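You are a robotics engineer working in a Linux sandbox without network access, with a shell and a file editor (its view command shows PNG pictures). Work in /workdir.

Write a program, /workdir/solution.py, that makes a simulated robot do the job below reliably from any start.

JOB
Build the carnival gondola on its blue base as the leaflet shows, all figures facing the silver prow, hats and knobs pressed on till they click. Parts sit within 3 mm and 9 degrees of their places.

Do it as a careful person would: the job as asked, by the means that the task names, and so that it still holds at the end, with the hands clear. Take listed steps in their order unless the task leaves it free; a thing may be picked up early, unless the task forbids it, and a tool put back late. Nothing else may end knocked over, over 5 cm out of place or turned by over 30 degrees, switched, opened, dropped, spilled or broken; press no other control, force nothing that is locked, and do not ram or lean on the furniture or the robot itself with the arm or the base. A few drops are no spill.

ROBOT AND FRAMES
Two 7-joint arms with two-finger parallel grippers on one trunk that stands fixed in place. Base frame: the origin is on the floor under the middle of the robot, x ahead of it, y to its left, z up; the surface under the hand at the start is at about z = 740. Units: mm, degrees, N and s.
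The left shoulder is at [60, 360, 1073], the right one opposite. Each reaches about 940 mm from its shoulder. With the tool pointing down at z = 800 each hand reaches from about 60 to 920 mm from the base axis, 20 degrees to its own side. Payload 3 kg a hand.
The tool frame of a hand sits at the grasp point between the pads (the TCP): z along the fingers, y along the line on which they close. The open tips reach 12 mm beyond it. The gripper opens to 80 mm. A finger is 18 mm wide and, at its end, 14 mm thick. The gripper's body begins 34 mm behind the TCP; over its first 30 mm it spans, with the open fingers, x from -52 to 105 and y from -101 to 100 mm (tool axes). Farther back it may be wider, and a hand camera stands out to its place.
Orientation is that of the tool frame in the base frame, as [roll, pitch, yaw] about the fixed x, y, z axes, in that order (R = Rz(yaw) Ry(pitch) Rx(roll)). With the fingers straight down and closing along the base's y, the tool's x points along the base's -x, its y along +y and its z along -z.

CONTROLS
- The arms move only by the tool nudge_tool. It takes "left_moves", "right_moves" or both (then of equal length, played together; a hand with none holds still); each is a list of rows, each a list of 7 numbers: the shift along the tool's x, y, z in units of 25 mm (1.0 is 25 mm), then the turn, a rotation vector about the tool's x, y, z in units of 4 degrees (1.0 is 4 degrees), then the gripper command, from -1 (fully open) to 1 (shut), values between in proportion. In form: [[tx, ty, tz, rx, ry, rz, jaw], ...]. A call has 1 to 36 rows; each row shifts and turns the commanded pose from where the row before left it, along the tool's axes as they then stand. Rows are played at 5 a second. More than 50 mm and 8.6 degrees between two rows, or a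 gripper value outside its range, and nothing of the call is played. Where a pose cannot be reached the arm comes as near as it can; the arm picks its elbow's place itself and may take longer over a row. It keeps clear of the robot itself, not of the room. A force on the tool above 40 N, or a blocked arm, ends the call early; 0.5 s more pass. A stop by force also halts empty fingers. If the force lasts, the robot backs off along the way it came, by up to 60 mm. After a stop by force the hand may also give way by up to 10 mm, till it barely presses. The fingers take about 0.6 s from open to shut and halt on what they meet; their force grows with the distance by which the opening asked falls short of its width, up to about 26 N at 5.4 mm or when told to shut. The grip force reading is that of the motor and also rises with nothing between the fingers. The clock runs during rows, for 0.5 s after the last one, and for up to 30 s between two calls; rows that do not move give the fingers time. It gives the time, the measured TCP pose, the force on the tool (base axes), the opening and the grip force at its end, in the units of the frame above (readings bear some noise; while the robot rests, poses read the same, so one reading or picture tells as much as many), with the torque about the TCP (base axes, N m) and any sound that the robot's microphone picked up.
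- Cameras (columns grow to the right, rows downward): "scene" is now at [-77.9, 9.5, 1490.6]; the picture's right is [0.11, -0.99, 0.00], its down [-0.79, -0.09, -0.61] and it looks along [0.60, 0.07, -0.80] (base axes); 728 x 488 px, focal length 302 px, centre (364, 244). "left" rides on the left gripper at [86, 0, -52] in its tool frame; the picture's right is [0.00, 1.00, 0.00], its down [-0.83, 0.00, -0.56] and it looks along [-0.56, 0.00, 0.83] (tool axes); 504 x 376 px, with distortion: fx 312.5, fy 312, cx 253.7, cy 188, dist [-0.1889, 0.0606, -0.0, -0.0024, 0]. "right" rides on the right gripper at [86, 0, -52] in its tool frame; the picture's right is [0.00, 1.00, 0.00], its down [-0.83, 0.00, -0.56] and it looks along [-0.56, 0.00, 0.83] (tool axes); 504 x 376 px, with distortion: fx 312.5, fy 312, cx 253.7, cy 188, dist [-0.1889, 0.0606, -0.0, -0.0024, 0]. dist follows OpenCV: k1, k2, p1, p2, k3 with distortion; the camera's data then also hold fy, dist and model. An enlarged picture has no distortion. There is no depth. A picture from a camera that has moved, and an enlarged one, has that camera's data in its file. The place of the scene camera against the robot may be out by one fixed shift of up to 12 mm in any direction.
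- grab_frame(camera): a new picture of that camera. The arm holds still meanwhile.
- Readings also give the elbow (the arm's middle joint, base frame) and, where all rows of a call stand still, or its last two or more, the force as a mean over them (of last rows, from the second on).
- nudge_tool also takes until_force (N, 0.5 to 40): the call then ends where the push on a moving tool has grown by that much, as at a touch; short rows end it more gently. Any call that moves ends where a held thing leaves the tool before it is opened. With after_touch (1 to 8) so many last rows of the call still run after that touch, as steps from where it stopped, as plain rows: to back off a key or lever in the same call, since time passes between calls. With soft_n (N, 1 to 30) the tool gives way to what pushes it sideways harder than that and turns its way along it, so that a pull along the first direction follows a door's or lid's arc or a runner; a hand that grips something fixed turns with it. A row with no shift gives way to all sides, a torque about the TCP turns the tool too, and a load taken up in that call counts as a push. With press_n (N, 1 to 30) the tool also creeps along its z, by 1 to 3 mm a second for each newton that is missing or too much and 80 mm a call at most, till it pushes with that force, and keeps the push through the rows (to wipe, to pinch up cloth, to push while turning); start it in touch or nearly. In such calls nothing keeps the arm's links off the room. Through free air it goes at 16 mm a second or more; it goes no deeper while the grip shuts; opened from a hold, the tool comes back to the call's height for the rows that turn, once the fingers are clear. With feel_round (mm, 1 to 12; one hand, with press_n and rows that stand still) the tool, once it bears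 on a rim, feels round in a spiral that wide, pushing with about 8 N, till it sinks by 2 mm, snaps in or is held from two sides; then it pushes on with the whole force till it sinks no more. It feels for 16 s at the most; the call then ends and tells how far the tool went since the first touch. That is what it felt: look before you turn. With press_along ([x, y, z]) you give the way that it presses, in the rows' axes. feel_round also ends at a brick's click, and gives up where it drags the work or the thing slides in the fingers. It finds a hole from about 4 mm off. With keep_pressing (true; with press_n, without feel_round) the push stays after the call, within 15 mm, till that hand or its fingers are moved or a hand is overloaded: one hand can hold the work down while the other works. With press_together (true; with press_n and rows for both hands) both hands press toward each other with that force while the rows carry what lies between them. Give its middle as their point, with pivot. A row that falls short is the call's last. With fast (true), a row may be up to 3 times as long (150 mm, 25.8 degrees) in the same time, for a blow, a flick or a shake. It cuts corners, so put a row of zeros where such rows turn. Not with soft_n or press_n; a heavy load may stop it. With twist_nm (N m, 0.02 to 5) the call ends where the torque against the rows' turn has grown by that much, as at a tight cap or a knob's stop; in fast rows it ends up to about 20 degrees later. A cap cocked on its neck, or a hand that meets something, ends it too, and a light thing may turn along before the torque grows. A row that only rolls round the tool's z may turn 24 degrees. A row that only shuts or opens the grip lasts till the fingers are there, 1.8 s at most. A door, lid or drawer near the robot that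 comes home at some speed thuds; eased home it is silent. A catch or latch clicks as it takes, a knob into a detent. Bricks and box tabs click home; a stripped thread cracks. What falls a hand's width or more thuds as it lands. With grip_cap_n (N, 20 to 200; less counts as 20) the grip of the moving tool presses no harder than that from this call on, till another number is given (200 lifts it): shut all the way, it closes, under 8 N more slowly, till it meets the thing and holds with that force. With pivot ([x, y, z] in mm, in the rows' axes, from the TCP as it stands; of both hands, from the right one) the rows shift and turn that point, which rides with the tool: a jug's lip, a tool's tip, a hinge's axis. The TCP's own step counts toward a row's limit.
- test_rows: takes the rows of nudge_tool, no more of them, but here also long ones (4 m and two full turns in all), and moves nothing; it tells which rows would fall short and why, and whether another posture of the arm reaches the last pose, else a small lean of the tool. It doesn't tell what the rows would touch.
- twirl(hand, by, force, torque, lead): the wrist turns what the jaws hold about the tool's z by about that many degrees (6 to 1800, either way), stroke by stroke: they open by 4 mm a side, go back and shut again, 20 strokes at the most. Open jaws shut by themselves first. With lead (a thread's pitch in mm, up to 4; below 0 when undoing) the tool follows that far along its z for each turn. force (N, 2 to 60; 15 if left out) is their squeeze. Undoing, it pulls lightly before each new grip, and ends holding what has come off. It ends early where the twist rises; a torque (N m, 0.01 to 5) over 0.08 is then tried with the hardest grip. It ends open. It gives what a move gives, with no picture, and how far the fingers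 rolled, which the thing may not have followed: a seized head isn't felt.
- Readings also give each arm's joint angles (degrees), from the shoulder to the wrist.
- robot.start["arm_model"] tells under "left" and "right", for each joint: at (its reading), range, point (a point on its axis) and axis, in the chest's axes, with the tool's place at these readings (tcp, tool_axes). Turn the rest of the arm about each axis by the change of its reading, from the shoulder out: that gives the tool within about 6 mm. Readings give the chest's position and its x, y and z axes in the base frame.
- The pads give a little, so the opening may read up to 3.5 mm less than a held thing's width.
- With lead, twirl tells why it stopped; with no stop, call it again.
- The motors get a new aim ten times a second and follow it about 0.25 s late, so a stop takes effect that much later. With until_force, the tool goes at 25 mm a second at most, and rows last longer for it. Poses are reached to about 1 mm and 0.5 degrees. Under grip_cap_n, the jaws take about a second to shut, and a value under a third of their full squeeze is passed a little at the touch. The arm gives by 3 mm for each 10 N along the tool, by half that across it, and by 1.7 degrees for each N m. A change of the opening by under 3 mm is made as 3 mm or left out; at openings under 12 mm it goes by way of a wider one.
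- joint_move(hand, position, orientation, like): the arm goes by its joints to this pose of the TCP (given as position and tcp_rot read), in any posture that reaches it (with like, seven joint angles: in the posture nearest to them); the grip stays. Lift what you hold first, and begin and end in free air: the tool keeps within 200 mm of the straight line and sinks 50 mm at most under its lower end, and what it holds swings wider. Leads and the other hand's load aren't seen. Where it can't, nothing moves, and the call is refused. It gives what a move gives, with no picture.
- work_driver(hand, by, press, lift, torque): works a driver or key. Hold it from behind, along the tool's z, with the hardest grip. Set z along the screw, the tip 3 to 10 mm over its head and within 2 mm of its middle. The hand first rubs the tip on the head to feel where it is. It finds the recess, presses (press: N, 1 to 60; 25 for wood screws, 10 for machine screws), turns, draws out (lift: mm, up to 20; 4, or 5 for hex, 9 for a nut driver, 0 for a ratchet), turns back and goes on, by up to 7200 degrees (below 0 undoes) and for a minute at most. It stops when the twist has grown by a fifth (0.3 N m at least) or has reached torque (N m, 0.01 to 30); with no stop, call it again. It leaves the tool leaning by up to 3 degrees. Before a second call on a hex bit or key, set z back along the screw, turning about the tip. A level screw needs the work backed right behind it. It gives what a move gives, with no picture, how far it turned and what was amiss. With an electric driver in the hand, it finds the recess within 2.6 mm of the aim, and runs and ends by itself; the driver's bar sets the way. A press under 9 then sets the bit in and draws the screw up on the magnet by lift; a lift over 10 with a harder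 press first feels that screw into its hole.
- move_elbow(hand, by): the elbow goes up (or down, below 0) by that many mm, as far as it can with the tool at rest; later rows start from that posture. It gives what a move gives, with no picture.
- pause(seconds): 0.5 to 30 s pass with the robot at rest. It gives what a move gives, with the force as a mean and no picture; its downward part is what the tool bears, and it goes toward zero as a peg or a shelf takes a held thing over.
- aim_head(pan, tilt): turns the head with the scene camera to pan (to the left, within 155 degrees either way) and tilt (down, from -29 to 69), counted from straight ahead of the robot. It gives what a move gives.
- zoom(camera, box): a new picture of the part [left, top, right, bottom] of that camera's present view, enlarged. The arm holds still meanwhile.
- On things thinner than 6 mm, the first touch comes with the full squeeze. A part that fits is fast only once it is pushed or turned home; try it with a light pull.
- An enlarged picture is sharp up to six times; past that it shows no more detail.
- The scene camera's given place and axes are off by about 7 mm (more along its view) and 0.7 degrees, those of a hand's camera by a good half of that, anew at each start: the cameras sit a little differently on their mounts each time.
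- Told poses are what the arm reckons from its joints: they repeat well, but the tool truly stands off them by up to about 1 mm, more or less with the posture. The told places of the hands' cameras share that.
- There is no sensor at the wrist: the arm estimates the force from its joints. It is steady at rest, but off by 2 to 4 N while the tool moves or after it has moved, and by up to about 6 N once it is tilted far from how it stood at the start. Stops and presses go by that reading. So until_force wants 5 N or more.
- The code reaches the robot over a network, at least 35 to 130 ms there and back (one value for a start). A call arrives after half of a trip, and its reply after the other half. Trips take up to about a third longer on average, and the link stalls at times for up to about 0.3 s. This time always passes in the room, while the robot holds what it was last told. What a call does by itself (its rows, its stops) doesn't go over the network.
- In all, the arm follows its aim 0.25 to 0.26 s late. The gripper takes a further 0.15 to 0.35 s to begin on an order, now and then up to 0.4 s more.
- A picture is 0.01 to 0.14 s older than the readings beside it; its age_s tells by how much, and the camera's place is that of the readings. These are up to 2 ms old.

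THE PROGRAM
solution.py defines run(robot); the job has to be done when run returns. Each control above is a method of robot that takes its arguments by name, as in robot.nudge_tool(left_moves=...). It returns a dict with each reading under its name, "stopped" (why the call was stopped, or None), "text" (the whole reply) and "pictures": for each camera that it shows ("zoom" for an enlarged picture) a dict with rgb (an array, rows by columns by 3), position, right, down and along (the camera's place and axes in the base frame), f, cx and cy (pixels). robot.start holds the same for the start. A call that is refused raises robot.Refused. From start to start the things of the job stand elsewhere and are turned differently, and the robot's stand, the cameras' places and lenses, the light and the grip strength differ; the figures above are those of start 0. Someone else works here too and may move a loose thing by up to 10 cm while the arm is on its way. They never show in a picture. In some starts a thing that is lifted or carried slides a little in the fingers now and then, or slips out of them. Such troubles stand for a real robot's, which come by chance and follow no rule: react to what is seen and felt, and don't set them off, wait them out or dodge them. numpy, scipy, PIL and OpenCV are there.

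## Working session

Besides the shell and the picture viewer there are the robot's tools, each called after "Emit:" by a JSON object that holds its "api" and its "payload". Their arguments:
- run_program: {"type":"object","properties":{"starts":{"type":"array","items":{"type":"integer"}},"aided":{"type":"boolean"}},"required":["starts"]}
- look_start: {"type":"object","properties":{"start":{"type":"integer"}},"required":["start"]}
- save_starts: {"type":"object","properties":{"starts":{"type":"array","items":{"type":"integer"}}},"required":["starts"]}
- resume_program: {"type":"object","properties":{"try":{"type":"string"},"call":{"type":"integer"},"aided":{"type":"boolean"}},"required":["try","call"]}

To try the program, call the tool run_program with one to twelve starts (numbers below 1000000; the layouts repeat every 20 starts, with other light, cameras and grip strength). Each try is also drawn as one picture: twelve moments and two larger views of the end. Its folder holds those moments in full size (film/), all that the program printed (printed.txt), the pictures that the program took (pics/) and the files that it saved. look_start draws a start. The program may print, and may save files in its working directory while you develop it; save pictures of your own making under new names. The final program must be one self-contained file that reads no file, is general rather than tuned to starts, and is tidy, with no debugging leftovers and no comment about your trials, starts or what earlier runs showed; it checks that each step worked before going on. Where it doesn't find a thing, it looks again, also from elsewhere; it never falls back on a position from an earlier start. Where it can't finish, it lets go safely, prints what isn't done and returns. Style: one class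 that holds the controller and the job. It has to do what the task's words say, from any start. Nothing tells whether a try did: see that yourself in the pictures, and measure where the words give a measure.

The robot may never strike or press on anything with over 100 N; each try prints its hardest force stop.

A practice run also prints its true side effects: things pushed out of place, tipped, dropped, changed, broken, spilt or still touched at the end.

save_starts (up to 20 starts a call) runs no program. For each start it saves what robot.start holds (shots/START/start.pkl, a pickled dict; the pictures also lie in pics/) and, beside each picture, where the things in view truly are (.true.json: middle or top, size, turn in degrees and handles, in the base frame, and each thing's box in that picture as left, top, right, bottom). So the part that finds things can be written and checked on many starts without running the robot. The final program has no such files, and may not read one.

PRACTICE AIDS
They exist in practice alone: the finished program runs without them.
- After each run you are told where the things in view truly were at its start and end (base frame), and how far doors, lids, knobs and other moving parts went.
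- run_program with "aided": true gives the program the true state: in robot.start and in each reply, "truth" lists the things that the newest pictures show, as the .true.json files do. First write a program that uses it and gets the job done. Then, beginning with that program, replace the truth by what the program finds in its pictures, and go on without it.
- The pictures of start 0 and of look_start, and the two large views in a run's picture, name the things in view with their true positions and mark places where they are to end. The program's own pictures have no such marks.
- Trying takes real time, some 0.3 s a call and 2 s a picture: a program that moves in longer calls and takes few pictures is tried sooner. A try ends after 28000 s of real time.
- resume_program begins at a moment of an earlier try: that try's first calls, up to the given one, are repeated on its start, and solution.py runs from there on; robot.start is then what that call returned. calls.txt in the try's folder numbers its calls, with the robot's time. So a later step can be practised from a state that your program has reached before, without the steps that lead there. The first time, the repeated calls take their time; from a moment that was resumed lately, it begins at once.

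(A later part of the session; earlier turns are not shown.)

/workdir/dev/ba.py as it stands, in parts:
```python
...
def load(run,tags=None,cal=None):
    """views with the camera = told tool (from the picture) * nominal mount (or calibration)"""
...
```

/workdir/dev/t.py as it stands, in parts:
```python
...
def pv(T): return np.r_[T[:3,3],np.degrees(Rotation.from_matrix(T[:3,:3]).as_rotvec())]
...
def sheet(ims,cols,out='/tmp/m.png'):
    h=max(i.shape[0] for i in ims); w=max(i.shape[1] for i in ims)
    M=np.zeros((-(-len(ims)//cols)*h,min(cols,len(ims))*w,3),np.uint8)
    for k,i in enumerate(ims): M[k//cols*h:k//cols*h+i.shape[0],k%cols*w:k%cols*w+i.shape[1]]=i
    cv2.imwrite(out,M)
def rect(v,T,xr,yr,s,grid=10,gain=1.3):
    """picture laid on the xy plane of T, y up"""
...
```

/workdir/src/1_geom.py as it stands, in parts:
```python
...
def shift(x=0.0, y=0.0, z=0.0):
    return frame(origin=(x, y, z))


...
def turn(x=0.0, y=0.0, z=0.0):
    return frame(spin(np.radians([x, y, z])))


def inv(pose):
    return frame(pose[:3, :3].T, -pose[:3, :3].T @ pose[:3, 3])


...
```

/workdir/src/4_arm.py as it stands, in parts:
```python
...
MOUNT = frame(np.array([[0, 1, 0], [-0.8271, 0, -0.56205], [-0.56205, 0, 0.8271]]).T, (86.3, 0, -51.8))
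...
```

```bash
cd /workdir && cat src/3_vision.py src/4_arm.py
```

```text
# ------------------------------------------------------------------------------------------ vision
# A view is a picture with its camera. A body is a mesh with a pose.

TONES = np.array([[1 / 3, 1 / 3, 1 / 3], [1.0, -1.0, 0.0], [0.4, 0.4, -0.8]])  # brightness, redness, yellowness


def make_view(picture, camera, stand):
    """stand is shared by the views that were taken from one place."""
    rgb = np.asarray(picture["rgb"], np.float32)
    tones = cv2.transform(cv2.GaussianBlur(rgb, (0, 0), 0.8), TONES)
    grain = np.median(np.linalg.norm(tones[:, 2:] - tones[:, :-2], axis=2)) / 2
    return Record(rgb=rgb, tones=tones, grain=grain, camera=camera, stand=stand, f=float(picture["f"]),
                  centre=np.array([picture["cx"], picture["cy"]], float) - 0.5, size=np.array(rgb.shape[1::-1]))


def project(view, points):
    local = apply(inv(view.camera), points)
    return local[..., :2] / np.maximum(local[..., 2:], 1.0) * view.f + view.centre


def in_picture(view, pixels, border=3):
    return np.all((pixels > border) & (pixels < view.size - 1 - border), axis=-1)


def on_level(view, pixels, z):
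    """Where the rays through these pixels meet the level z."""
    flat = (np.asarray(pixels, float) - view.centre) / view.f
    rays = np.concatenate([flat, np.ones_like(flat[..., :1])], -1) @ view.camera[:3, :3].T
    return view.camera[:3, 3] + rays * (z - view.camera[2, 3]) / rays[..., 2:]


def hidden(eye, points, bodies, depth=0.7):
    """Which of the points lie behind one of the bodies, as seen from the eye."""
    covered = np.zeros(len(points), bool)
    if not len(points):
        return covered
    ahead = unit(points.mean(0) - eye)
    across = unit(np.cross(ahead, [0.36, 0.8, 0.48]))
    axes = np.array([across, np.cross(ahead, across), ahead]).T
    local = (points - eye) @ axes
    spots = local[:, :2] / local[:, 2:]
    rays, reach = unit(local), np.linalg.norm(local, axis=1)
    for body in bodies:
        middle = (apply(body.pose, body.mesh.middle) - eye) @ axes
        nearest = rays * np.clip(rays @ middle, 0, reach)[:, None]
        asked = np.flatnonzero(~covered & (np.linalg.norm(nearest - middle, axis=1) < body.mesh.radius))
        if not len(asked):
            continue
        corners = (apply(body.pose, body.mesh.corners) - eye) @ axes
        nearness = 1 / np.maximum(corners[:, 2], 1.0)
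        flat, nearness = (corners[:, :2] * nearness[:, None])[body.mesh.faces], nearness[body.mesh.faces]
        area = cross2(flat[:, 1] - flat[:, 0], flat[:, 2] - flat[:, 0])
        front = (area < -1e-12) & (nearness.max(1) < 1)
        flat, nearness, area = flat[front], nearness[front], area[front]
        low, high, (x, y) = flat.min(1), flat.max(1), spots[asked].T[:, :, None]
        point, face = np.nonzero((x > low[:, 0]) & (x < high[:, 0]) & (y > low[:, 1]) & (y < high[:, 1]))
        point = asked[point]
        spokes = flat[face] - spots[point, None]
        shares = cross2(np.roll(spokes, -1, 1), np.roll(spokes, -2, 1)) / area[face, None]
        before = (shares * nearness[face]).sum(1) * (local[point, 2] - depth) > 1
        covered[point[before & (shares > 1e-4).all(1)]] = True
    return covered


def outline(view, body, others, count):
    """Points on the edges of a body that the view should show, their pixels and the edges' normals there."""
    shape, eye = body.mesh, view.camera[:3, 3]
    sight = unit(apply(inv(body.pose), eye) - shape.corners[shape.faces[:, 0]])
    one, other = ((shape.normals * sight).sum(1) > 0)[shape.sides.T]
    drawn = np.all(shape.paints[shape.sides] != "plain", axis=1)
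    ends = apply(body.pose, shape.corners[shape.edges[drawn & ((one != other) | (shape.sharp & one))]])
    spans = np.diff(project(view, ends), axis=1)[:, 0]
    lengths = np.linalg.norm(spans, axis=1) + 1e-9
    total = lengths.sum()
    marks = np.arange(0.5, total, max(2.0, total / 20000))
    edge = np.searchsorted(np.cumsum(lengths), marks)
    back = (np.cumsum(lengths)[edge] - marks) / lengths[edge]
    points = ends[edge, 1] + (ends[edge, 0] - ends[edge, 1]) * back[:, None]
    keep = np.flatnonzero(in_picture(view, project(view, points)))
    keep = keep[np.linspace(0, len(keep) - 1, min(count, len(keep))).astype(int)]
    keep = keep[~hidden(eye, points[keep], [body] + [o for o in others if o is not body])]
    return points[keep], project(view, points[keep]), unit(spans[edge[keep]])[:, ::-1] * [1, -1]


def nearest_edges(view, pixels, normals, reach):
    """How far along each normal the picture has an edge (pixels), and how clear it is (0 to 1)."""
    steps = np.arange(-np.ceil(reach) - 2, np.ceil(reach) + 2.5)
    tangents = normals[:, ::-1] * [1, -1]
    strips = []
    for side in (-3, -1.5, 0, 1.5, 3):
        at = ((pixels + side * tangents)[:, None] + steps[:, None] * normals[:, None]).astype(np.float32)
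        strips.append(cv2.remap(view.tones, at, None, cv2.INTER_LINEAR, borderMode=cv2.BORDER_REPLICATE))
    profile = np.mean(strips, 0)
    slope = np.linalg.norm(profile[:, 2:] - profile[:, :-2], axis=2) / 2
    askew = np.linalg.norm(strips[3] - strips[1], axis=2)[:, 2:-2] / 3
    before, here, after = slope[:, :-2], slope[:, 1:-1], slope[:, 2:]
    strength = np.maximum(here - askew - 0.5 * view.grain, 0) * ((here >= before) & (here > after))
    clear = strength / (strength + 0.01 * (profile[:, 2:-2, 0] + 24))
    offsets = steps[2:-2] + np.clip(0.5 * (before - after) / np.minimum(before - 2 * here + after, -1e-9), -0.5, 0.5)
    best = np.argmax(clear * np.exp(-(offsets / reach) ** 2), axis=1)
    rows = np.arange(len(best))
    return offsets[rows, best], clear[rows, best]


def scale_at(view, point):
    """Pixels for each mm."""
    return view.f / apply(inv(view.camera), point)[..., 2]


def edge_equations(view, body, others, centre, reach, count=320):
    """Linear equations for the twist of a body about a centre that lays its edges on the picture's."""
    points, pixels, normals = outline(view, body, others, count)
    if len(points) < 4:
        return np.zeros((0, 6)), np.zeros(0), np.zeros(0), 1.0
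    scales = scale_at(view, points)
    reach = max(reach * np.median(scales), 1.6)
    offsets, clear = nearest_edges(view, pixels, normals, reach)
    radial = ((pixels - view.centre) * normals).sum(1) / view.f
    pull = np.c_[normals, -radial] @ view.camera[:3, :3].T * scales[:, None]
    return np.c_[pull, np.cross(points - centre, pull)], offsets, clear, reach


def leeway(mm, degrees):
    """The expected error of a pose, along and about the base axes."""
    return np.r_[np.broadcast_to(mm, 3), np.radians(np.broadcast_to(degrees, 3))]


def fit(views, loose, fixed=(), others=(), stands=None, reaches=(2.0, 1.2, 0.7, 0.4, 0.25, 0.25)):
    """Moves bodies and cameras till the meshes lie on the edges in the views.

    loose lists (body, leeway); fixed bodies serve as landmarks; others only hide things;
    stands gives the leeway of those camera stands that may move. Returns the covariance of the twists.
    """
    stands = stands or {}
    bodies = [body for body, _ in loose] + list(fixed)
    everything = bodies + [o for o in others if not any(o is body for body in bodies)]
    centre = apply(bodies[0].pose, bodies[0].mesh.middle)
    slots = {stand: len(loose) + k for k, stand in enumerate(stands)}
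    prior = np.concatenate([slack for _, slack in loose] + list(stands.values())) ** -2.0
    moved = np.zeros(len(prior))
    for reach in reaches:
        rows, offsets, trust, widths = [], [], [], []
        for view, (k, body) in itertools.product(views, enumerate(bodies)):
            slopes, offset, clear, width = edge_equations(view, body, everything, centre, reach)
            row = np.zeros((len(offset), len(prior) // 6, 6))
            if k < len(loose):
                row[:, k] = slopes
            if view.stand in slots:
                row[:, slots[view.stand]] = -slopes
            rows.append(row.reshape(len(offset), len(prior)))
            offsets.append(offset)
            trust.append(clear ** 2)
            widths.append(np.full(len(offset), width))
        rows, offsets, trust, widths = map(np.concatenate, (rows, offsets, trust, widths))
        step = np.zeros(len(prior))
        for narrowing in (1.0, 0.8, 0.6, 0.5, 0.5):
            weights = 0.5 * trust / (1 + ((offsets - rows @ step) / (narrowing * widths)) ** 2) ** 2
            information = rows.T @ (rows * weights[:, None]) + np.diag(prior)
            step = np.linalg.solve(information, rows.T @ (weights * offsets) - prior * moved)
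        moved += step
        for (body, _), twist in zip(loose, step.reshape(-1, 6)):
            body.pose = twisted(body.pose, twist, centre)
        for view in views:
            if view.stand in slots:
                view.camera = twisted(view.camera, step.reshape(-1, 6)[slots[view.stand]], centre)
    return np.linalg.inv(information)


# -------------------------------------------------------------------------------------------- arms

DOWN = np.diag([-1.0, 1.0, -1.0, 1.0])
MOUNT = frame(np.array([[0, 1, 0], [-0.8271, 0, -0.56205], [-0.56205, 0, 0.8271]]).T, (86.3, 0, -51.8))


def make_arm(model, chest):
    axes = unit(model["axis"]) @ chest[:3, :3].T
    skews = np.cross(np.eye(3), axes[:, None])
    tool = chest @ frame(Rotation.from_matrix(np.transpose(model["tool_axes"])).as_matrix(), model["tcp"])
    return Record(zero=np.radians(model["at"]), limits=np.radians(model["range"]), axes=axes, skews=skews,
                  squares=skews @ skews, points=apply(chest, model["point"]), tool=tool)


def forward(arm, joints):
    """The tool's pose, and a point on each joint's axis with its direction."""
    change = (joints - arm.zero)[:, None, None]
    turns = np.eye(3) + np.sin(change) * arm.skews + (1 - np.cos(change)) * arm.squares
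    rotation, origin = np.eye(3), np.zeros(3)
    points, axes = np.empty((7, 3)), np.empty((7, 3))
    for k in range(7):
        points[k], axes[k] = rotation @ arm.points[k] + origin, rotation @ arm.axes[k]
        rotation = rotation @ turns[k]
        origin = points[k] - rotation @ arm.points[k]
    return frame(rotation, origin) @ arm.tool, points, axes


def strain(arm, joints):
    """How far each joint is from where it is at ease: upper arm unrolled, all well inside their ranges."""
    low, high = arm.limits.T
    beyond = joints - np.clip(joints, low + 0.4, high - 0.4)
    return 4 * beyond + joints * [0, 0, 1, 0, 0.15, 0, 0]


def solve_arm(arm, pose, joints, ease=0.3):
    """The joint angles near the given ones that reach a pose, or None."""
    low, high = arm.limits.T + [[0.07], [-0.07]]
    for step in range(45):
        tool, points, axes = forward(arm, joints)
        error = np.r_[(pose[:3, 3] - tool[:3, 3]) / 300, cv2.Rodrigues(pose[:3, :3] @ tool[:3, :3].T)[0][:, 0]]
        if np.abs(error).max() < 1e-3 and (step > 10 or not ease):
            return joints
        slopes = np.c_[np.cross(axes, tool[:3, 3] - points) / 300, axes].T
        change = -strain(arm, joints) * ease * (step < 10)
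        for _ in range(2):
            total = change + slopes.T @ np.linalg.solve(slopes @ slopes.T + 1e-3 * np.eye(6), error - slopes @ change)
            stuck = ((joints <= low) & (total < 0)) | ((joints >= high) & (total > 0))
            if not stuck.any():
                break
            slopes[:, stuck] = change[stuck] = 0
        joints = np.clip(joints + total / max(1.0, np.abs(total).max() / 0.5), low, high)
    return None


def posture_for(arm, pose):
    """Joint angles that reach a pose with the elbow up, or None."""
    wrist = apply(pose, [0, 0, -200]) - arm.points[0]
    seed = np.array([np.arctan2(wrist[1], wrist[0]) * np.sign(arm.axes[0, 2]), 0.2, 0, 2.0, 0, 0.95, -0.8])
    roll = turn_between(forward(arm, seed)[0], pose)[2] * np.sign(arm.axes[6] @ arm.tool[:3, 2])
    seed[6] = np.clip(seed[6] + roll, *arm.limits[6])
    joints = solve_arm(arm, pose, seed)
    return joints if joints is not None and abs(joints[2]) < 1.0 else None
```

```bash
cd /workdir && cat dev/t.py dev/ba.py dev/exp1.py dev/fit_hull_finger.py mont.py; tail -80 solution.py
```

```text
import sys,pickle,glob,time,json
import numpy as np, cv2
np.set_printoptions(precision=2,suppress=True,linewidth=200)
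for _f in sorted(glob.glob('/workdir/src/*.py')): exec(compile(open(_f).read(),_f,'exec'))
def told(p):
    return frame(Rotation.from_matrix(np.array([p['right'],p['down'],p['along']]).T).as_matrix(),p['position'])
def toolpose(st,h): return frame(Rotation.from_euler('xyz',st[h+'_tcp_rot'],degrees=True).as_matrix(),st[h+'_position'])
def pv(T): return np.r_[T[:3,3],np.degrees(Rotation.from_matrix(T[:3,:3]).as_rotvec())]
def draw(v,bodies,others=(),sc=1,flip=True,label='',gain=1.0,n=500):
    im=cv2.resize(np.clip(v.rgb[:,:,::-1]*float(gain),0,255).astype(np.uint8),None,fx=sc,fy=sc,interpolation=cv2.INTER_CUBIC)
    for b in bodies:
        P,px,nr=outline(v,b,list(bodies)+list(others),n)
        for p in ((px+.5)*sc-.5).round().astype(int): im[p[1],p[0]]=(0,255,0)
    if flip: im=np.ascontiguousarray(im[::-1,::-1])
    cv2.putText(im,label,(3,12),0,0.45,(0,255,255),1)
    return im
def sheet(ims,cols,out='/tmp/m.png'):
    h=max(i.shape[0] for i in ims); w=max(i.shape[1] for i in ims)
    M=np.zeros((-(-len(ims)//cols)*h,min(cols,len(ims))*w,3),np.uint8)
    for k,i in enumerate(ims): M[k//cols*h:k//cols*h+i.shape[0],k%cols*w:k%cols*w+i.shape[1]]=i
    cv2.imwrite(out,M)
def rect(v,T,xr,yr,s,grid=10,gain=1.3):
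    """picture laid on the xy plane of T, y up"""
    X,Y=np.meshgrid(np.arange(xr[0],xr[1],1/s),np.arange(yr[1],yr[0],-1/s))
    px=project(v,apply(T,np.dstack([X,Y,0*X]))).astype(np.float32)
    im=np.clip(cv2.remap(v.rgb.astype(np.float32),px,None,cv2.INTER_CUBIC)[:,:,::-1]*gain,0,255).astype(np.uint8).copy()
    if grid:
        for x in range(int(np.ceil(xr[0]/grid))*grid,int(xr[1]),grid):
            cv2.putText(im,str(x),(int((x-xr[0])*s)-6,10),0,.33,(0,255,255),1)
            for y in range(int(np.ceil(yr[0]/grid))*grid,int(yr[1]),grid): cv2.drawMarker(im,(round((x-xr[0])*s),round((yr[1]-y)*s)),(0,255,0),0,3)
        for y in range(int(np.ceil(yr[0]/grid))*grid,int(yr[1]),grid): cv2.putText(im,str(y),(0,int((yr[1]-y)*s)+3),0,.33,(0,255,255),1)
    return im
exec(open('/workdir/dev/t.py').read())
def load(run,tags=None,cal=None):
    """views with the camera = told tool (from the picture) * nominal mount (or calibration)"""
    L=pickle.load(open(f'/workdir/runs/{run}/log.pkl','rb')); V=[]
    off={h:np.median([l['pic']['position']-(toolpose(l['st'],h)@MOUNT)[:3,3] for l in L if l['hand']==h] or [[0,0,0]],0) for h in ('left','right')}
    for k,l in enumerate(L):
        if 'dist' in l['pic'] or (tags and not any(t in l['tag'] for t in tags)): continue
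        h=l['hand']; C=shift(*-off[h])@told(l['pic'])
        v=make_view(l['pic'],C,(run,h,l['st']['t'])); v.rgb=v.rgb.astype(np.uint8); v.tool=C@inv(MOUNT); v.cam=(run.split('start')[1],h); v.tag=l['tag']; v.k=k; v.st=l['st']; v.hand=h; v.run=run; v.truth=l.get('truth')
        if cal: 
            c=cal[v.cam]; v.camera=v.tool@c['M']; v.f*=c['f']; 
        V.append(v)
    return V
def emaps(v,s):
    t=cv2.resize(v.tones,None,fx=s,fy=s,interpolation=cv2.INTER_AREA); t=cv2.GaussianBlur(t,(0,0),.7)
    gx=cv2.Sobel(t,-1,1,0)/8; gy=cv2.Sobel(t,-1,0,1)/8
    sl=np.array([np.linalg.norm(gx*np.cos(a)+gy*np.sin(a),axis=2) for a in np.arange(8)*np.pi/8])
    st=np.maximum(sl-np.roll(sl,4,0),0); return st/(st+.08*(t[...,0]+24))
def best_shift(v,b,mm,others=()):
    P,px,n=outline(v,b,others,300)
    if len(P)<20: return None
    sc=np.median(scale_at(v,P)); s=min(1,1.5/sc); R=int(mm*sc*s); E=np.pad(emaps(v,s),((0,0),(R+2,R+2),(R+2,R+2)))
    ch=np.round(np.arctan2(n[:,1],n[:,0])*8/np.pi).astype(int)%8; q=np.round((px+.5)*s-.5).astype(int)+2
    S=sum(E[c,y:y+2*R+1,x:x+2*R+1] for c,(x,y) in zip(ch,q))/len(q)
    yy,xx=np.mgrid[-R:R+1,-R:R+1]; S=S*(1-.1*(xx*xx+yy*yy)/R/R)
    y,x=np.unravel_index(S.argmax(),S.shape); return np.array([x-R,y-R])/s
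def shape_jac(fn,par,keys):
    base=np.array([t for t,_ in fn(par)]).reshape(-1,3); D=[]
    for k in keys:
        p=dict(par); p[k]+=1e-3; D.append((np.array([t for t,_ in fn(p)]).reshape(-1,3)-base)/1e-3)
    m=mesh(fn(par),6)
    from scipy.spatial import cKDTree
    idx=cKDTree(base).query(m.corners)[1]
    D=np.array(D).reshape(len(keys),len(base),3)[:,idx]; D[abs(D)>20]=0
    return m,D
def point_jac(m,D,X):
    a,b=m.corners[m.edges[:,0]],m.corners[m.edges[:,1]]; d=b-a
    t=np.clip(((X[:,None]-a)*d).sum(2)/(d*d).sum(1),0,1); e=(((a+t[...,None]*d-X[:,None])**2).sum(2)).argmin(1); t=t[np.arange(len(X)),e][None,:,None]
    return D[:,m.edges[e,0]]*(1-t)+D[:,m.edges[e,1]]*t
def bundle(obs,fn,par,keys,reaches,cal=None,calsig=None,standsig=leeway(.5,.1),posesig=leeway(5,3),parsig=1.0,init=0,others=lambda v:(),pp=1e-6,count=320,verbose=True):
    """obs: (view, body) or (view, body, extra pose after body.pose)"""
    moved={}; par=dict(par)
    for it,reach in enumerate(reaches):
        m,D=shape_jac(fn,par,keys); cols={}; sig=[]
        def col(key,s):
            if key not in cols: cols[key]=np.arange(len(sig),len(sig)+len(s)); sig.extend(s)
            return cols[key]
        col('par',[parsig]*len(keys)); blocks=[]
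        for v,b in obs:
            b.mesh=m; c=b.pose[:3,3]; sh=np.zeros(2)
            if it<init:
                sh=best_shift(v,b,10 if it==0 else 3,others(v))
                if sh is None: continue
            v.centre=v.centre+sh
            P,px,n=outline(v,b,others(v),count); J,r,cl,w=edge_equations(v,b,others(v),c,reach,count); v.centre=v.centre-sh
            if len(r)==0: continue
            r=r+n@sh; a=J[:,:3]; t=v.tool[:3,3]
            Js=[np.einsum('kni,ni->nk',point_jac(m,D,apply(inv(b.pose),P)),a@b.pose[:3,:3]),J,-np.c_[a,np.cross(P-t,a)]]
            ix=[cols['par'],col(id(b),posesig),col(v.stand,standsig)]
            if calsig is not None:
                R=v.camera[:3,:3]
                Js.append(np.c_[-a@R,-np.cross(P-v.camera[:3,3],a)@R,((px-v.centre-sh)*n).sum(1),n*v.f/312]); ix.append(col(v.cam,np.r_[calsig,pp,pp]))
            blocks.append((np.hstack(Js),np.concatenate(ix).astype(int),r,cl,w+np.abs(sh).max()*2))
        N=len(sig); prior=np.array(sig)**-2.; mv=np.zeros(N)
        for k,ix in cols.items(): mv[ix]=moved.get(k,0)
        x=np.zeros(N)
        for nar in (1,.8,.6,.5,.5)+((.2,.1,.05) if it<init else ()):
            Hh=np.diag(prior); g=-prior*mv; res=[]
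            for J,ix,r,cl,w in blocks:
                e=r-J@x[ix]; ww=.5*cl**2/(1+(e/(nar*w))**2)**2; Hh[np.ix_(ix,ix)]+=J.T@(J*ww[:,None]); g[ix]+=J.T@(ww*r); res.append(e[cl>.3])
            x=np.linalg.solve(Hh,g)
        for k,ix in cols.items(): moved[k]=moved.get(k,0)+x[ix]
        for k,d in zip(keys,x[cols['par']]): par[k]+=d
        for b in {id(b):b for v,b in obs}.values():
            if id(b) in cols: b.pose=twisted(b.pose,x[cols[id(b)]],b.pose[:3,3])
        if calsig is not None:
            for k in cal:
                if k in cols: d=x[cols[k]]; cal[k]['M']=cal[k]['M']@frame(spin(d[3:6]),d[:3]); cal[k]['f']*=1+d[6]; cal[k]['pp']=cal[k].get('pp',0)+d[7:]
        for v in {id(v):v for v,b in obs}.values():
            if v.stand in cols: v.camera=twisted(v.camera,x[cols[v.stand]],v.tool[:3,3])
            if v.cam in cols: d=x[cols[v.cam]]; v.camera=v.camera@frame(spin(d[3:6]),d[:3]); v.f*=1+d[6]; v.centre=v.centre+d[7:]*v.f/312
        if verbose or it==len(reaches)-1: print('it',it,'median |res| px',np.median(abs(np.concatenate(res))).round(3))
    sd=np.sqrt(np.diag(np.linalg.inv(Hh)))
    print(', '.join(f'{k}={par[k]:.2f}'+(f'(+-{s:.2f})' if s>.08 else '') for k,s in zip(keys,sd[cols['par']])))
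    m=mesh(fn(par),6)
    for v,b in obs: b.mesh=m
    return par,moved,{k:sd[ix] for k,ix in cols.items()}
import pickle,time
np.set_printoptions(precision=2,suppress=True,linewidth=200)
class X:
    def __init__(s,robot):
        s.r=robot; s.st=robot.start; s.jaw={'left':80,'right':80}; s.log=[]
        s.arm={h:make_arm(robot.start['arm_model'][h],shift(*robot.start['chest position'])) for h in s.jaw}
        s.aim={h:s.pose(h) for h in s.jaw}
    def pose(s,h): return frame(Rotation.from_euler('xyz',s.st[h+'_tcp_rot'],degrees=True).as_matrix(),s.st[h+'_position'])
    def rep(s,h,tag):
        T=s.pose(h); print(tag,h,T[:3,3],'err',T[:3,3]-s.aim[h][:3,3],np.degrees(turn_between(s.aim[h],T)),s.st['stopped'],s.st['t'],s.st[h+'_wrist_force'],s.st[h+'_width'],s.st[h+'_gripper_force'],[l for l in s.st['text'].split('\n') if not l.startswith(('left_','right_','chest','head','t:')) and 'joints allow' not in l])
    def jm(s,h,T):
        q=posture_for(s.arm[h],T)
        if q is None: print('no ik',h,T[:3,3]); return False
        try: s.st=s.r.joint_move(hand=h,position=T[:3,3].tolist(),orientation=Rotation.from_matrix(T[:3,:3]).as_euler('xyz',degrees=True).tolist(),like=np.degrees(q).tolist())
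        except s.r.Refused as e: print('refused',e,np.degrees(q)); return False
        s.aim[h]=T; s.rep(h,'jm'); print('    ',np.degrees(q),s.st[h+'_joint angles']); return True
    def go(s,h,T,mm=30,still=0,**kw):
        rows=[]; a=s.aim[h]
        for b in line(a,T,mm,8)+[T]*still:
            rows.append([*map(float,(inv(a)@b)[:3,3]/25),*map(float,np.degrees(turn_between(a,b))/4),1-s.jaw[h]/40]); a=b
        for i in range(0,len(rows),36): s.st=s.r.nudge_tool(**{h+'_moves':rows[i:i+36]},**kw)
        s.aim[h]=T; s.rep(h,'go')
    def grip(s,h,w): s.jaw[h]=w; s.go(h,s.aim[h],still=2)
    def box(s,h,box,tag):
        o=s.r.zoom(camera=h,box=box)
        s.log.append(dict(tag=tag,hand=h,pic=o['pictures']['zoom'],box=box,st={k:v for k,v in s.st.items() if k not in('pictures','text')},truth=o.get('truth')))
    def zoom(s,h,P,size,tag=''):
        v=apply(inv(s.pose(h)@MOUNT),P); x,y=v[:2]/v[2]; r2=x*x+y*y; k=1-.1889*r2+.0606*r2*r2
        u,w=253.7+312.5*x*k,188+312*y*k; hh=max(31.4,size/2*312/v[2]); hw=hh*504/376
        if 0<u<504 and 0<w<376: s.box(h,[int(max(0,u-hw)),int(max(0,w-hh)),int(min(504,u+hw)),int(min(376,w+hh))],tag)
    def view(s,h,P,yaw,tilt,dist):
        ok=s.jm(h,shift(*P)@turn(z=yaw)@DOWN@turn(y=tilt)@shift(*-apply(MOUNT,[0,0,dist])))
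        s.st=s.r.pause(seconds=1.0); return ok
    def save(s): pickle.dump(s.log,open('log.pkl','wb')); print(' '*3000)
exec(open('/workdir/dev/ba.py').read())
cal=pickle.load(open('dev/cal.pkl','rb'))
def hull(q):
    p=Record(**q); xs=[0,30,60,88,110,128,141,150]
    W=[q[f'w{i}'] for i in range(8)]; Z=[q[f'z{i}'] for i in range(8)]; K=[0,0,0,0,q['k4'],q['k5'],q['k6'],q['k7']]
    def ring(x,floor=None):
        w,z,k=(np.interp(abs(x),xs,a) for a in (W,Z,K)); ww=p.ww if abs(x)<55 else .6*w; f=z if floor is None else floor
        return [(x,y,h) for y,h in [(-w*p.b,k),(w*p.b,k),(w,z),(ww,z),(ww,f),(-ww,f),(-ww,z),(-w,z)]]
    rings=[ring(-x) for x in xs[:1:-1]]+[ring(p.xa),ring(p.xa,p.fl),ring(-30,p.fl),ring(0,p.fl),ring(30,p.fl),ring(p.xb,p.fl),ring(p.xb)]+[ring(x) for x in xs[2:]]
    def mouth(l,w,x):
        o=oblong(l,w,0,x); o[:,2]=np.interp(abs(o[:,0]),xs,Z); return opening(o)
    peg=lambda x,z,t: post([(p.pw,p.pw,z),(p.pw,p.pw,t-p.pc),(p.pt,p.pt,t)],'wood',x)
    return loft(rings,'black')+mouth(p.s1l,p.sw,p.s1)+mouth(p.s2l,p.sw,p.s2)+mouth(p.lw,p.lw,p.lx)+block(p.rl,p.rl,24,p.rz,'red',p.rx)+peg(p.p1,p.rz,p.t1)+peg(p.p2,p.fl,p.t2)+block(p.dl,2*p.ww,p.fl,p.dz,'black',p.dx)
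par=dict(w0=24.6,w1=24.4,w2=23,w3=20,w4=15.8,w5=11.5,w6=7.5,w7=4.5,z0=24,z1=24.3,z2=25.5,z3=28,z4=30.8,z5=33.6,z6=36,z7=38,k4=5,k5=14,k6=23,k7=31,b=.65,ww=16.8,xa=-52,xb=52,fl=7,s1l=15.5,s2l=15.5,sw=4.5,s1=-120,s2=120,lw=6.5,lx=85,rl=24,rz=31,rx=-80,p1=-80,t1=43,p2=28,t2=19,pw=6,pc=2,pt=4.2,dl=4,dz=14,dx=-19)
obs=[];bs=[]
for run in ('007_start2','007_start22','007_start6'):
    b=Record(pose=shift(396,-20,751)@turn(z=-90)); bs.append(b)
    for v in load(run,['hull'],cal): obs.append((v,b))
par,moved,sd=bundle(obs,hull,par,[k for k in par if k!='z0'],[2,1.5,1.5,1,.7,.5,.4,.3],verbose=False,posesig=leeway(2,[.05,.05,1]),parsig=3)
for b in bs: print(pv(b.pose))
sheet([draw(v,[b],gain=1.6) for v,b in obs[28:32]+obs[33:35]],3)

def finger(q):
    p=Record(**q)
    sec=lambda x,a,b,z: oblong(2*x,b-a,z,0,(a+b)/2)
    return loft([sec(p.x0,p.i0,p.m0,p.z0),sec(p.x1,p.i1,p.m1,p.z1)],'black')+loft([sec(p.x3,p.a3,p.b3,-22),sec(p.x0,p.a2,p.b2,p.z0),sec(p.x0,p.m0+.01,p.b0,p.z0+.01),sec(p.x1,p.m1+.01,p.b1,p.z1)],'white')
par=dict(x0=8.9,x1=8.5,x3=10.4,i0=0,i1=0,m0=8.5,m1=8.5,z0=-5.3,z1=12,a2=7.5,b2=14.5,a3=18,b3=26,b0=13.3,b1=13.3)
obs=[]
for run in ('007_start2','007_start22','007_start6'):
    for k,v in enumerate(load(run,['fing'],cal)):
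        w=v.st[v.hand+'_width']; v.camera=cal[v.cam]['M']; v.tool=np.eye(4); v.stand=v.cam+('s',); 
        obs.append((v,Record(pose=turn(z=180*(1-k%2))@shift(0,w/2,0))))
par,moved,sd=bundle(obs,finger,par,list(par),[1,.7,.5,.3,.2,.15,.15],verbose=False,posesig=leeway([1e-3,.05,1e-3],1e-3),standsig=leeway(.3,.06))
for k,d in moved.items():
    if isinstance(k,tuple): print(k,d*[1,1,1,57,57,57],sd[k]*[1,1,1,57,57,57])
print([(v.st[v.hand+'_width'],round(float(moved[id(b)][1]),2)) for v,b in obs[:24]])
sheet([draw(v,[b],gain=1.3,sc=1.3) for v,b in obs[16:17]+obs[19:21]],3,'/tmp/m2.png')
import sys, cv2, numpy as np
# usage: mont.py out cols scale files...
out, cols, sc = sys.argv[1], int(sys.argv[2]), float(sys.argv[3])
ims=[cv2.imread(f) for f in sys.argv[4:]]
if sc<0: sc=-sc; ims=[np.ascontiguousarray(i[::-1,::-1]) for i in ims]
ims=[cv2.resize(i,None,fx=sc,fy=sc,interpolation=cv2.INTER_AREA if sc<1 else cv2.INTER_CUBIC) for i in ims]
h=max(i.shape[0] for i in ims); w=max(i.shape[1] for i in ims)
rows=(len(ims)+cols-1)//cols
M=np.zeros((rows*h,cols*w,3),np.uint8)
for k,(i,f) in enumerate(zip(ims,sys.argv[4:])):
    i=i.copy(); cv2.putText(i,f.split('/')[-1][:-4],(3,12),0,0.4,(0,255,255),1)
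    M[k//cols*h:k//cols*h+i.shape[0],k%cols*w:k%cols*w+i.shape[1]]=i
cv2.imwrite(out,M)
    """Joint angles that reach a pose with the elbow up, or None."""
    wrist = apply(pose, [0, 0, -200]) - arm.points[0]
    seed = np.array([np.arctan2(wrist[1], wrist[0]) * np.sign(arm.axes[0, 2]), 0.2, 0, 2.0, 0, 0.95, -0.8])
    roll = turn_between(forward(arm, seed)[0], pose)[2] * np.sign(arm.axes[6] @ arm.tool[:3, 2])
    seed[6] = np.clip(seed[6] + roll, *arm.limits[6])
    joints = solve_arm(arm, pose, seed)
    return joints if joints is not None and abs(joints[2]) < 1.0 else None


import pickle,time
np.set_printoptions(precision=2,suppress=True,linewidth=200)
class X:
    def __init__(s,robot):
        s.r=robot; s.st=robot.start; s.jaw={'left':80,'right':80}; s.log=[]
        s.arm={h:make_arm(robot.start['arm_model'][h],shift(*robot.start['chest position'])) for h in s.jaw}
        s.aim={h:s.pose(h) for h in s.jaw}
    def pose(s,h): return frame(Rotation.from_euler('xyz',s.st[h+'_tcp_rot'],degrees=True).as_matrix(),s.st[h+'_position'])
    def rep(s,h,tag):
        T=s.pose(h); print(tag,h,T[:3,3],'err',T[:3,3]-s.aim[h][:3,3],np.degrees(turn_between(s.aim[h],T)),s.st['stopped'],s.st['t'],s.st[h+'_wrist_force'],s.st[h+'_width'],s.st[h+'_gripper_force'],[l for l in s.st['text'].split('\n') if not l.startswith(('left_','right_','chest','head','t:')) and 'joints allow' not in l])
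    def jm(s,h,T):
        q=posture_for(s.arm[h],T)
        if q is None: print('no ik',h,T[:3,3]); return False
        try: s.st=s.r.joint_move(hand=h,position=T[:3,3].tolist(),orientation=Rotation.from_matrix(T[:3,:3]).as_euler('xyz',degrees=True).tolist(),like=np.degrees(q).tolist())
        except s.r.Refused as e: print('refused',e,np.degrees(q)); return False
        s.aim[h]=T; s.rep(h,'jm'); print('    ',np.degrees(q),s.st[h+'_joint angles']); return True
    def go(s,h,T,mm=30,still=0,**kw):
        rows=[]; a=s.aim[h]
        for b in line(a,T,mm,8)+[T]*still:
            rows.append([*map(float,(inv(a)@b)[:3,3]/25),*map(float,np.degrees(turn_between(a,b))/4),1-s.jaw[h]/40]); a=b
        for i in range(0,len(rows),36): s.st=s.r.nudge_tool(**{h+'_moves':rows[i:i+36]},**kw)
        s.aim[h]=T; s.rep(h,'go')
    def grip(s,h,w): s.jaw[h]=w; s.go(h,s.aim[h],still=2)
    def box(s,h,box,tag):
        o=s.r.zoom(camera=h,box=box)
        s.log.append(dict(tag=tag,hand=h,pic=o['pictures']['zoom'],box=box,st={k:v for k,v in s.st.items() if k not in('pictures','text')},truth=o.get('truth')))
    def zoom(s,h,P,size,tag=''):
        v=apply(inv(s.pose(h)@MOUNT),P); x,y=v[:2]/v[2]; r2=x*x+y*y; k=1-.1889*r2+.0606*r2*r2
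        u,w=253.7+312.5*x*k,188+312*y*k; hh=max(31.4,size/2*312/v[2]); hw=hh*504/376
        if 0<u<504 and 0<w<376: s.box(h,[int(max(0,u-hw)),int(max(0,w-hh)),int(min(504,u+hw)),int(min(376,w+hh))],tag)
    def view(s,h,P,yaw,tilt,dist):
        ok=s.jm(h,shift(*P)@turn(z=yaw)@DOWN@turn(y=tilt)@shift(*-apply(MOUNT,[0,0,dist])))
        s.st=s.r.pause(seconds=1.0); return ok
    def save(s): pickle.dump(s.log,open('log.pkl','wb')); print(' '*3000)
def run(robot):
    x=X(robot)
    def show(h,name,P,yaw,w,foot,size,tilt=0):
        o='left' if h=='right' else 'right'; sg=1 if h=='left' else -1
        G=shift(*P)@turn(z=yaw)@DOWN; print('=====',name)
        x.jm(h,shift(0,0,150)@G); x.jaw[h]=w; x.go(h,shift(0,0,15)@G); x.go(h,G,mm=4); x.zoom(h,apply(G,[0,0,foot/2]),size,name+' before')
        x.grip(h,0); x.zoom(h,apply(G,[0,0,foot/2]),size,name+' held')
        x.go(h,shift(0,0,20)@G,mm=4); x.go(h,shift(0,0,200)@G)
        S=shift(500,sg*130,1040)@turn(z=-sg*(90 if name in('seat',) else 0))@DOWN
        x.jm(h,S); x.st=robot.pause(seconds=1)
        x.zoom(h,apply(S,[0,0,foot/2]),size,name+' own'); x.zoom(o,apply(S,[0,0,foot/2]),size*1.3,name+' side'); x.zoom(o,apply(S,[0,0,foot-8]),size*.6,name+' foot')
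        if tilt:
            S2=shift(500,sg*130,1040)@turn(z=-sg*90)@DOWN@turn(y=-tilt)
            x.jm(h,S2); x.st=robot.pause(seconds=1); x.zoom(o,apply(S2,[0,0,foot]),size*.6,name+' under')
        x.jm(h,shift(0,0,200)@G); x.go(h,shift(0,0,20)@G); x.go(h,shift(0,0,.5)@G,mm=2,until_force=8); x.grip(h,w); x.go(h,shift(0,0,150)@G)
    try:
        x.view('left',[500,-130,1010],-90,-55,330)
        show('right','comb',[583,-272,817],90,24,60,80)
        show('right','curl',[523,-261,806],90,24,50,65)
        show('right','oar',[463,-284,808],90,24,50,90)
        show('right','pole',[468,-365,845],0,30,90,100)
        show('right','lantern',[615,-318,790],13,35,38,50)
        x.jm('left',shift(450,380,1050)@DOWN)
        x.view('right',[500,130,1010],90,-55,330)
        show('left','man',[328,161,790],-6,40,38,55,40)
        show('left','straw',[600,244,766],0,40,15,40,40)
        show('left','black',[533,333,768.5],0,36,15,40,40)
        show('left','seat',[418.3,305.4,786],-6,24,35,70,40)
        G=shift(396,-20,773)@turn(z=-90)@DOWN; h='left'
        x.jaw[h]=70; x.jm(h,shift(0,0,150)@G); x.go(h,shift(0,0,15)@G); x.go(h,G,mm=4); x.grip(h,0); x.go(h,shift(0,0,150)@G,mm=15)
        x.jm('right',shift(450,-380,1050)@DOWN)
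        S=shift(560,130,1050)@turn(x=-40)@DOWN; x.jm(h,S)
        x.view('right',[560,110,1030],90,-55,330)
        for s in (-72,72): x.zoom('right',apply(S,[s,0,22]),60,'hull under')
        x.box('left',[0,0,504,376],'hull own')
    finally:
        x.save()
```

```bash
cd /workdir && cat > /tmp/a.py <<'E'
exec(open('/workdir/dev/ba.py').read())
cal=pickle.load(open('dev/cal.pkl','rb'))
for k in cal: print(k,pv(inv(MOUNT)@cal[k]['M']),cal[k]['f'])
V=load('004_start2',None,cal)
for v in V: print(v.k,v.tag,v.hand,round(v.f),v.camera[:3,3],v.camera[:3,2])
tr=[v.truth for v in V if v.truth]
print(len(tr))
print(json.load(open('shots/2/pics/000_scene.true.json')) if 0 else '')
E
python3 /tmp/a.py; ls shots/2 shots/2/pics; python3 -c "
import json
d=json.load(open('/workdir/shots/2/pics/000_scene.true.json'))
for t in (d if isinstance(d,list) else d['things']): print(t)
"
```

```text
('2', 'right') [ 2.86  1.19 -4.72 -0.23 -0.22 -0.3 ] 1.0000000002072544
('2', 'left') [-0.86 -3.56 10.38 -0.51 -0.28  0.04] 1.0000000016479815
('22', 'right') [-1.98  0.97 -1.62 -0.05  0.17 -0.04] 1.000000000024165
('22', 'left') [-2.52 -1.84  1.45 -0.28 -0.12  0.09] 0.9999999987716175
('6', 'right') [-0.17  3.08 -2.08 -0.14  0.04 -0.32] 1.0000000001431137
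('6', 'left') [-0.24 -0.55 -3.84 -0.41 -0.06  0.14] 1.0000000001005411
0 silver prow comb right 1133 [ 368.34 -267.04  948.46] [ 0.81 -0.   -0.58]
1 silver prow comb right 953 [ 566.31 -267.25 1017.44] [ 0.08 -0.   -1.  ]
2 silver prow comb right 1089 [ 491.85 -422.69  975.93] [ 0.36  0.61 -0.71]
3 little lantern right 1664 [ 516.63 -482.39  942.26] [ 0.38  0.65 -0.65]
4 little lantern right 1738 [ 428.11 -246.65  948.51] [ 0.71 -0.27 -0.65]
5 little lantern right 1532 [ 615.97 -314.9  1008.99] [ 0.    0.01 -1.  ]
6 gold stern curl right 1487 [ 306.81 -258.63  937.23] [ 0.82 -0.01 -0.58]
7 gold stern curl right 1245 [ 509.34 -257.04 1005.63] [ 0.07 -0.   -1.  ]
8 gold stern curl right 1435 [ 431.86 -413.79  966.54] [ 0.35  0.6  -0.71]
9 wooden oar right 868 [ 268.44 -283.9   920.32] [ 0.85  0.04 -0.52]
10 wooden oar right 847 [ 448.01 -275.73 1021.12] [ 0.08 -0.01 -1.  ]
11 wooden oar right 965 [ 371.68 -431.7   980.55] [ 0.35  0.61 -0.71]
12 blue striped pole right 659 [ 284.05 -382.72  943.34] [ 0.81  0.18 -0.56]
13 blue striped pole right 663 [ 452.   -360.93 1034.43] [ 0.08 -0.   -1.  ]
14 ptop right 1854 [ 467.53 -363.07 1022.48] [ 0.01  0.   -1.  ]
15 ptop right 1854 [ 310.17 -361.89  903.35] [ 0.96 -0.01 -0.27]
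16 gold knob13 right 1854 [ 399.77 -360.56  973.57] [-0.  0. -1.]
17 gold knob13 right 1851 [ 270.3  -359.54  889.63] [ 0.71 -0.01 -0.71]
18 gold knob13 right 1854 [ 305.82 -246.51  912.86] [ 0.44 -0.54 -0.72]
19 gold knob14 right 1851 [ 429.46 -252.25  971.96] [ 0. -0. -1.]
20 gold knob14 right 1854 [ 300.5  -251.53  890.42] [ 0.71 -0.01 -0.71]
21 gold knob14 right 1844 [ 335.73 -137.61  912.66] [ 0.44 -0.54 -0.72]
22 red seat left 1046 [412.47 291.84 931.87] [ 0.01 -0.   -1.  ]
23 red seat left 1101 [417.63 153.62 868.1 ] [ 0.01  0.82 -0.58]
24 red seat left 1108 [295.64 292.46 891.11] [ 0.7  -0.01 -0.71]
25 red seat left 1113 [415.61 433.59 869.46] [ 0.   -0.81 -0.58]
26 red seat left 1108 [556.74 293.36 867.72] [-0.82  0.01 -0.57]
27 pink lady figure left 1039 [430.01 332.31 934.85] [ 0.01 -0.01 -1.  ]
28 pink lady figure left 1108 [435.55 193.55 872.32] [ 0.    0.82 -0.57]
29 pink lady figure left 1100 [314.33 331.8  894.25] [ 0.71 -0.01 -0.71]
30 pink lady figure left 1113 [433.58 473.17 872.57] [-0.   -0.81 -0.58]
31 pink lady figure left 1109 [574.94 333.28 872.02] [-0.82  0.01 -0.57]
32 purple gentleman figure left 1046 [323.   160.77 935.76] [ 0.01 -0.01 -1.  ]
33 purple gentleman figure left 1100 [329.07  20.96 871.43] [ 0.    0.82 -0.57]
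34 purple gentleman figure left 1111 [206.95 161.14 896.21] [ 0.7  -0.01 -0.71]
35 purple gentleman figure left 1109 [327.24 301.28 871.87] [-0.   -0.81 -0.58]
36 purple gentleman figure left 1109 [467.77 161.46 872.1 ] [-0.82  0.01 -0.58]
37 striped gondolier figure left 954 [379.97  35.8  915.07] [-0.26  0.44 -0.86]
38 striped gondolier figure left 1109 [339.42 -62.88 871.6 ] [ 0.01  0.82 -0.58]
39 striped gondolier figure left 1043 [256.91  -8.87 884.63] [ 0.54  0.53 -0.65]
40 striped gondolier figure left 1042 [257.2   -8.05 884.24] [ 0.54  0.53 -0.65]
41 striped gondolier figure left 1113 [479.05  78.7  872.01] [-0.82  0.   -0.58]
42 straw hat left 1690 [595.5  242.49 905.35] [ 0.01  0.   -1.  ]
43 straw hat left 1865 [553.72 112.43 852.29] [ 0.29  0.76 -0.58]
44 straw hat left 1854 [599.04 399.29 826.02] [-0.01 -0.9  -0.43]
45 black hat left 1701 [529.16 327.31 906.47] [ 0.01 -0.01 -1.  ]
46 black hat left 1854 [485.59 198.04 852.59] [ 0.28  0.77 -0.58]
47 black hat left 1854 [532.34 483.89 828.43] [-0.01 -0.9  -0.43]
0

shots/2:
pics
start.pkl

shots/2/pics:
000_left.json
000_left.png
000_left.true.json
000_right.json
000_right.png
000_right.true.json
000_scene.json
000_scene.png
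000_scene.true.json
{'name': 'gondola hull', 'centre': [396.0, -20.0, 773.0], 'size': [300.0, 50.0, 43.0], 'yaw': -90.0, 'tilt': 0, 'foot_top_z': [751.0, 794.0], 'box': [306, 244, 413, 264]}
{'name': 'red seat', 'centre': [417.0, 293.0, 772.0], 'size': [30.0, 34.0, 43.0], 'yaw': -96.0, 'tilt': 0, 'foot_top_z': [751.0, 794.0], 'box': [241, 247, 259, 265]}
{'name': 'pink lady figure', 'centre': [435.0, 333.0, 776.0], 'size': [20.0, 20.0, 50.0], 'yaw': 91.0, 'tilt': 0, 'foot_top_z': [751.0, 801.0], 'box': [232, 246, 242, 259]}
{'name': 'purple gentleman figure', 'centre': [328.0, 161.0, 776.0], 'size': [20.0, 20.0, 50.0], 'yaw': 84.0, 'tilt': 0, 'foot_top_z': [751.0, 801.0], 'box': [291, 273, 301, 287]}
{'name': 'striped gondolier figure', 'centre': [339.0, 77.0, 776.0], 'size': [20.0, 20.0, 50.0], 'yaw': -129.0, 'tilt': 0, 'foot_top_z': [751.0, 801.0], 'box': [323, 268, 331, 281]}
{'name': 'silver prow comb', 'centre': [583.0, -270.0, 793.0], 'size': [33.0, 4.0, 76.0], 'yaw': -90.0, 'tilt': 2, 'foot_top_z': [754.0, 831.0], 'box': [427, 187, 441, 202]}
{'name': 'gold stern curl', 'centre': [523.0, -261.0, 783.0], 'size': [26.0, 4.0, 57.0], 'yaw': -90.0, 'tilt': 0, 'foot_top_z': [755.0, 812.0], 'box': [431, 205, 440, 216]}
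{'name': 'wooden oar', 'centre': [463.0, -280.0, 797.0], 'size': [70.0, 4.0, 86.0], 'yaw': -90.0, 'tilt': 3, 'foot_top_z': [753.0, 842.0], 'box': [432, 213, 462, 231]}
{'name': 'little lantern', 'centre': [615.0, -318.0, 775.0], 'size': [15.0, 15.0, 48.0], 'yaw': -77.0, 'tilt': 0, 'foot_top_z': [751.0, 799.0], 'box': [442, 186, 448, 198]}
{'name': 'red striped pole', 'centre': [533.0, -365.0, 810.0], 'size': [11.0, 11.0, 110.0], 'yaw': -90.0, 'tilt': 0, 'foot_top_z': [755.0, 865.0], 'box': [463, 188, 475, 212]}
{'name': 'blue striped pole', 'centre': [468.0, -365.0, 810.0], 'size': [11.0, 11.0, 110.0], 'yaw': -90.0, 'tilt': 0, 'foot_top_z': [755.0, 865.0], 'box': [469, 204, 482, 228]}
{'name': 'straw hat', 'centre': [600.0, 244.0, 756.0], 'size': [26.0, 26.0, 10.0], 'yaw': 1.0, 'tilt': 0, 'foot_top_z': [751.0, 761.0], 'box': [272, 209, 280, 215]}
{'name': 'black hat', 'centre': [533.0, 329.0, 757.0], 'size': [25.0, 28.0, 11.0], 'yaw': -90.0, 'tilt': 0, 'foot_top_z': [751.0, 762.0], 'box': [241, 226, 251, 234]}
{'name': 'gold knob', 'centre': [399.0, -363.0, 758.0], 'size': [14.0, 14.0, 18.0], 'yaw': 32.0, 'tilt': 90, 'foot_top_z': [751.0, 765.0]}
{'name': 'gold knob', 'centre': [429.0, -255.0, 758.0], 'size': [14.0, 14.0, 18.0], 'yaw': -157.0, 'tilt': 90, 'foot_top_z': [751.0, 765.0]}
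{'name': 'canal base', 'centre': [533.0, -20.0, 763.0], 'size': [350.0, 130.0, 24.0], 'yaw': -90.0, 'tilt': 0, 'foot_top_z': [751.0, 775.0], 'box': [300, 200, 416, 243]}
```

```bash
cd /workdir && cat > /tmp/a.py <<'E'
exec(open('/workdir/dev/ba.py').read())
cal=pickle.load(open('dev/cal.pkl','rb'))
V=load('004_start2',None,cal)
def up(x,y,z,yaw): return shift(x,y,z)@turn(z=yaw)@turn(x=90)
ims=[rect(V[0],up(581,-270,755,-90),(-20,25),(-2,82),10,5,1.6),rect(V[6],up(521,-260,755,-90),(-20,20),(-2,82),10,5,1.6),rect(V[9],up(461,-260,755,-90),(-20,65),(-2,92),9,5,1.6)]
sheet(ims,3)
V=load('008_start2',None,cal)
for v in V: print(v.k,v.tag,v.hand,round(v.f),v.camera[:3,3],v.camera[:3,2])
E
python3 /tmp/a.py
```

```text
0 comb before right 492 [ 580.46 -359.93  873.79] [ 0.    0.57 -0.82]
1 comb held right 494 [ 580.37 -359.84  873.6 ] [ 0.    0.57 -0.82]
2 comb own right 492 [ 411.86 -126.51 1096.4 ] [ 0.56 -0.   -0.83]
3 comb side left 1170 [ 499.3   189.88 1011.15] [-0.01 -1.   -0.01]
4 comb foot left 1848 [ 499.3   189.88 1011.15] [-0.01 -1.   -0.01]
5 curl before right 592 [ 520.47 -349.45  861.79] [ 0.    0.57 -0.82]
6 curl held right 594 [ 520.17 -349.45  861.89] [ 0.    0.57 -0.82]
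7 curl own right 598 [ 411.76 -126.9  1096.5 ] [ 0.56 -0.   -0.83]
8 curl side left 1453 [ 499.5   189.98 1011.05] [-0.01 -1.   -0.01]
9 curl foot left 1840 [ 499.5   189.98 1011.05] [-0.01 -1.   -0.01]
10 oar before right 415 [ 460.57 -372.03  864.7 ] [ 0.    0.57 -0.82]
11 oar held right 415 [ 460.17 -372.03  864.7 ] [ 0.    0.57 -0.82]
12 oar own right 416 [ 411.95 -127.31 1096.6 ] [ 0.57 -0.   -0.82]
13 oar side left 1038 [ 499.5   189.88 1011.05] [-0.01 -1.   -0.01]
14 oar foot left 1840 [ 499.5   189.88 1011.05] [-0.01 -1.   -0.01]
15 pole before right 437 [ 380.36 -361.81  901.9 ] [ 0.56 -0.   -0.83]
16 pole held right 437 [ 380.36 -361.81  901.9 ] [ 0.56 -0.   -0.83]
17 pole own right 437 [ 412.36 -127.31 1097.  ] [ 0.56 -0.   -0.83]
18 pole side left 931 [ 499.5   189.88 1011.05] [-0.01 -1.   -0.01]
19 pole foot left 1846 [ 499.5   189.88 1011.05] [-0.01 -1.   -0.01]
20 lantern before right 741 [ 528.56 -334.24  846.89] [ 0.55  0.12 -0.83]
21 lantern held right 742 [ 528.66 -334.34  846.89] [ 0.55  0.12 -0.83]
22 lantern own right 742 [ 412.05 -127.21 1096.8 ] [ 0.57 -0.   -0.83]
23 lantern side left 1854 [ 499.4   189.98 1011.05] [-0.01 -1.   -0.01]
24 lantern foot left 1854 [ 499.4   189.98 1011.05] [-0.01 -1.   -0.01]
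25 man before left 667 [244.86 167.88 831.08] [ 0.57 -0.06 -0.82]
26 man held left 667 [244.86 167.88 831.08] [ 0.57 -0.06 -0.82]
27 man own left 672 [ 416.57  128.85 1081.39] [ 0.57 -0.   -0.82]
28 man side right 1716 [ 497.07 -204.67 1016.06] [ 0.    1.   -0.01]
29 man foot right 1851 [ 497.07 -204.67 1016.06] [ 0.    1.   -0.01]
30 man under right 1867 [ 497.07 -204.67 1016.06] [ 0.    1.   -0.01]
31 straw before left 812 [516.58 243.05 807.09] [ 0.57 -0.   -0.82]
32 straw held left 818 [516.48 243.05 807.09] [ 0.57 -0.   -0.82]
33 straw own left 826 [ 416.18  128.74 1081.29] [ 0.57 -0.   -0.82]
34 straw side right 1859 [ 497.17 -204.67 1015.96] [ 0.    1.   -0.01]
35 straw foot right 1848 [ 497.17 -204.67 1015.96] [ 0.    1.   -0.01]
36 straw under right 1848 [ 497.27 -204.57 1016.06] [ 0.    1.   -0.01]
37 black before left 828 [449.49 332.16 810.29] [ 0.57 -0.   -0.82]
38 black held left 837 [449.39 332.16 810.69] [ 0.57 -0.   -0.82]
39 black own left 819 [ 416.69  129.85 1080.69] [ 0.57 -0.   -0.82]
40 black side right 1859 [ 497.37 -204.57 1016.06] [ 0.    1.   -0.01]
41 black foot right 1848 [ 497.37 -204.57 1016.06] [ 0.    1.   -0.01]
42 black under right 1848 [ 497.27 -204.57 1015.96] [ 0.    1.   -0.01]
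43 seat before left 611 [335.9  311.11 846.33] [ 0.58 -0.04 -0.81]
44 seat held left 614 [335.38 311.09 846.42] [ 0.58 -0.04 -0.81]
45 seat own left 511 [ 499.12  213.49 1080.79] [-0.   -0.57 -0.82]
46 seat side right 1335 [ 497.27 -204.47 1015.96] [ 0.    1.   -0.01]
47 seat foot right 1851 [ 497.27 -204.47 1015.96] [ 0.    1.   -0.01]
48 seat under right 1851 [ 497.27 -204.57 1015.96] [ 0.    1.   -0.01]
49 hull under right 1820 [ 556.85 -224.76 1036.18] [ 0.01  1.   -0.01]
50 hull under right 1808 [ 556.85 -224.76 1036.18] [ 0.01  1.   -0.01]
51 hull own left 265 [ 476.83  155.62 1082.52] [ 0.57 -0.53 -0.63]
```

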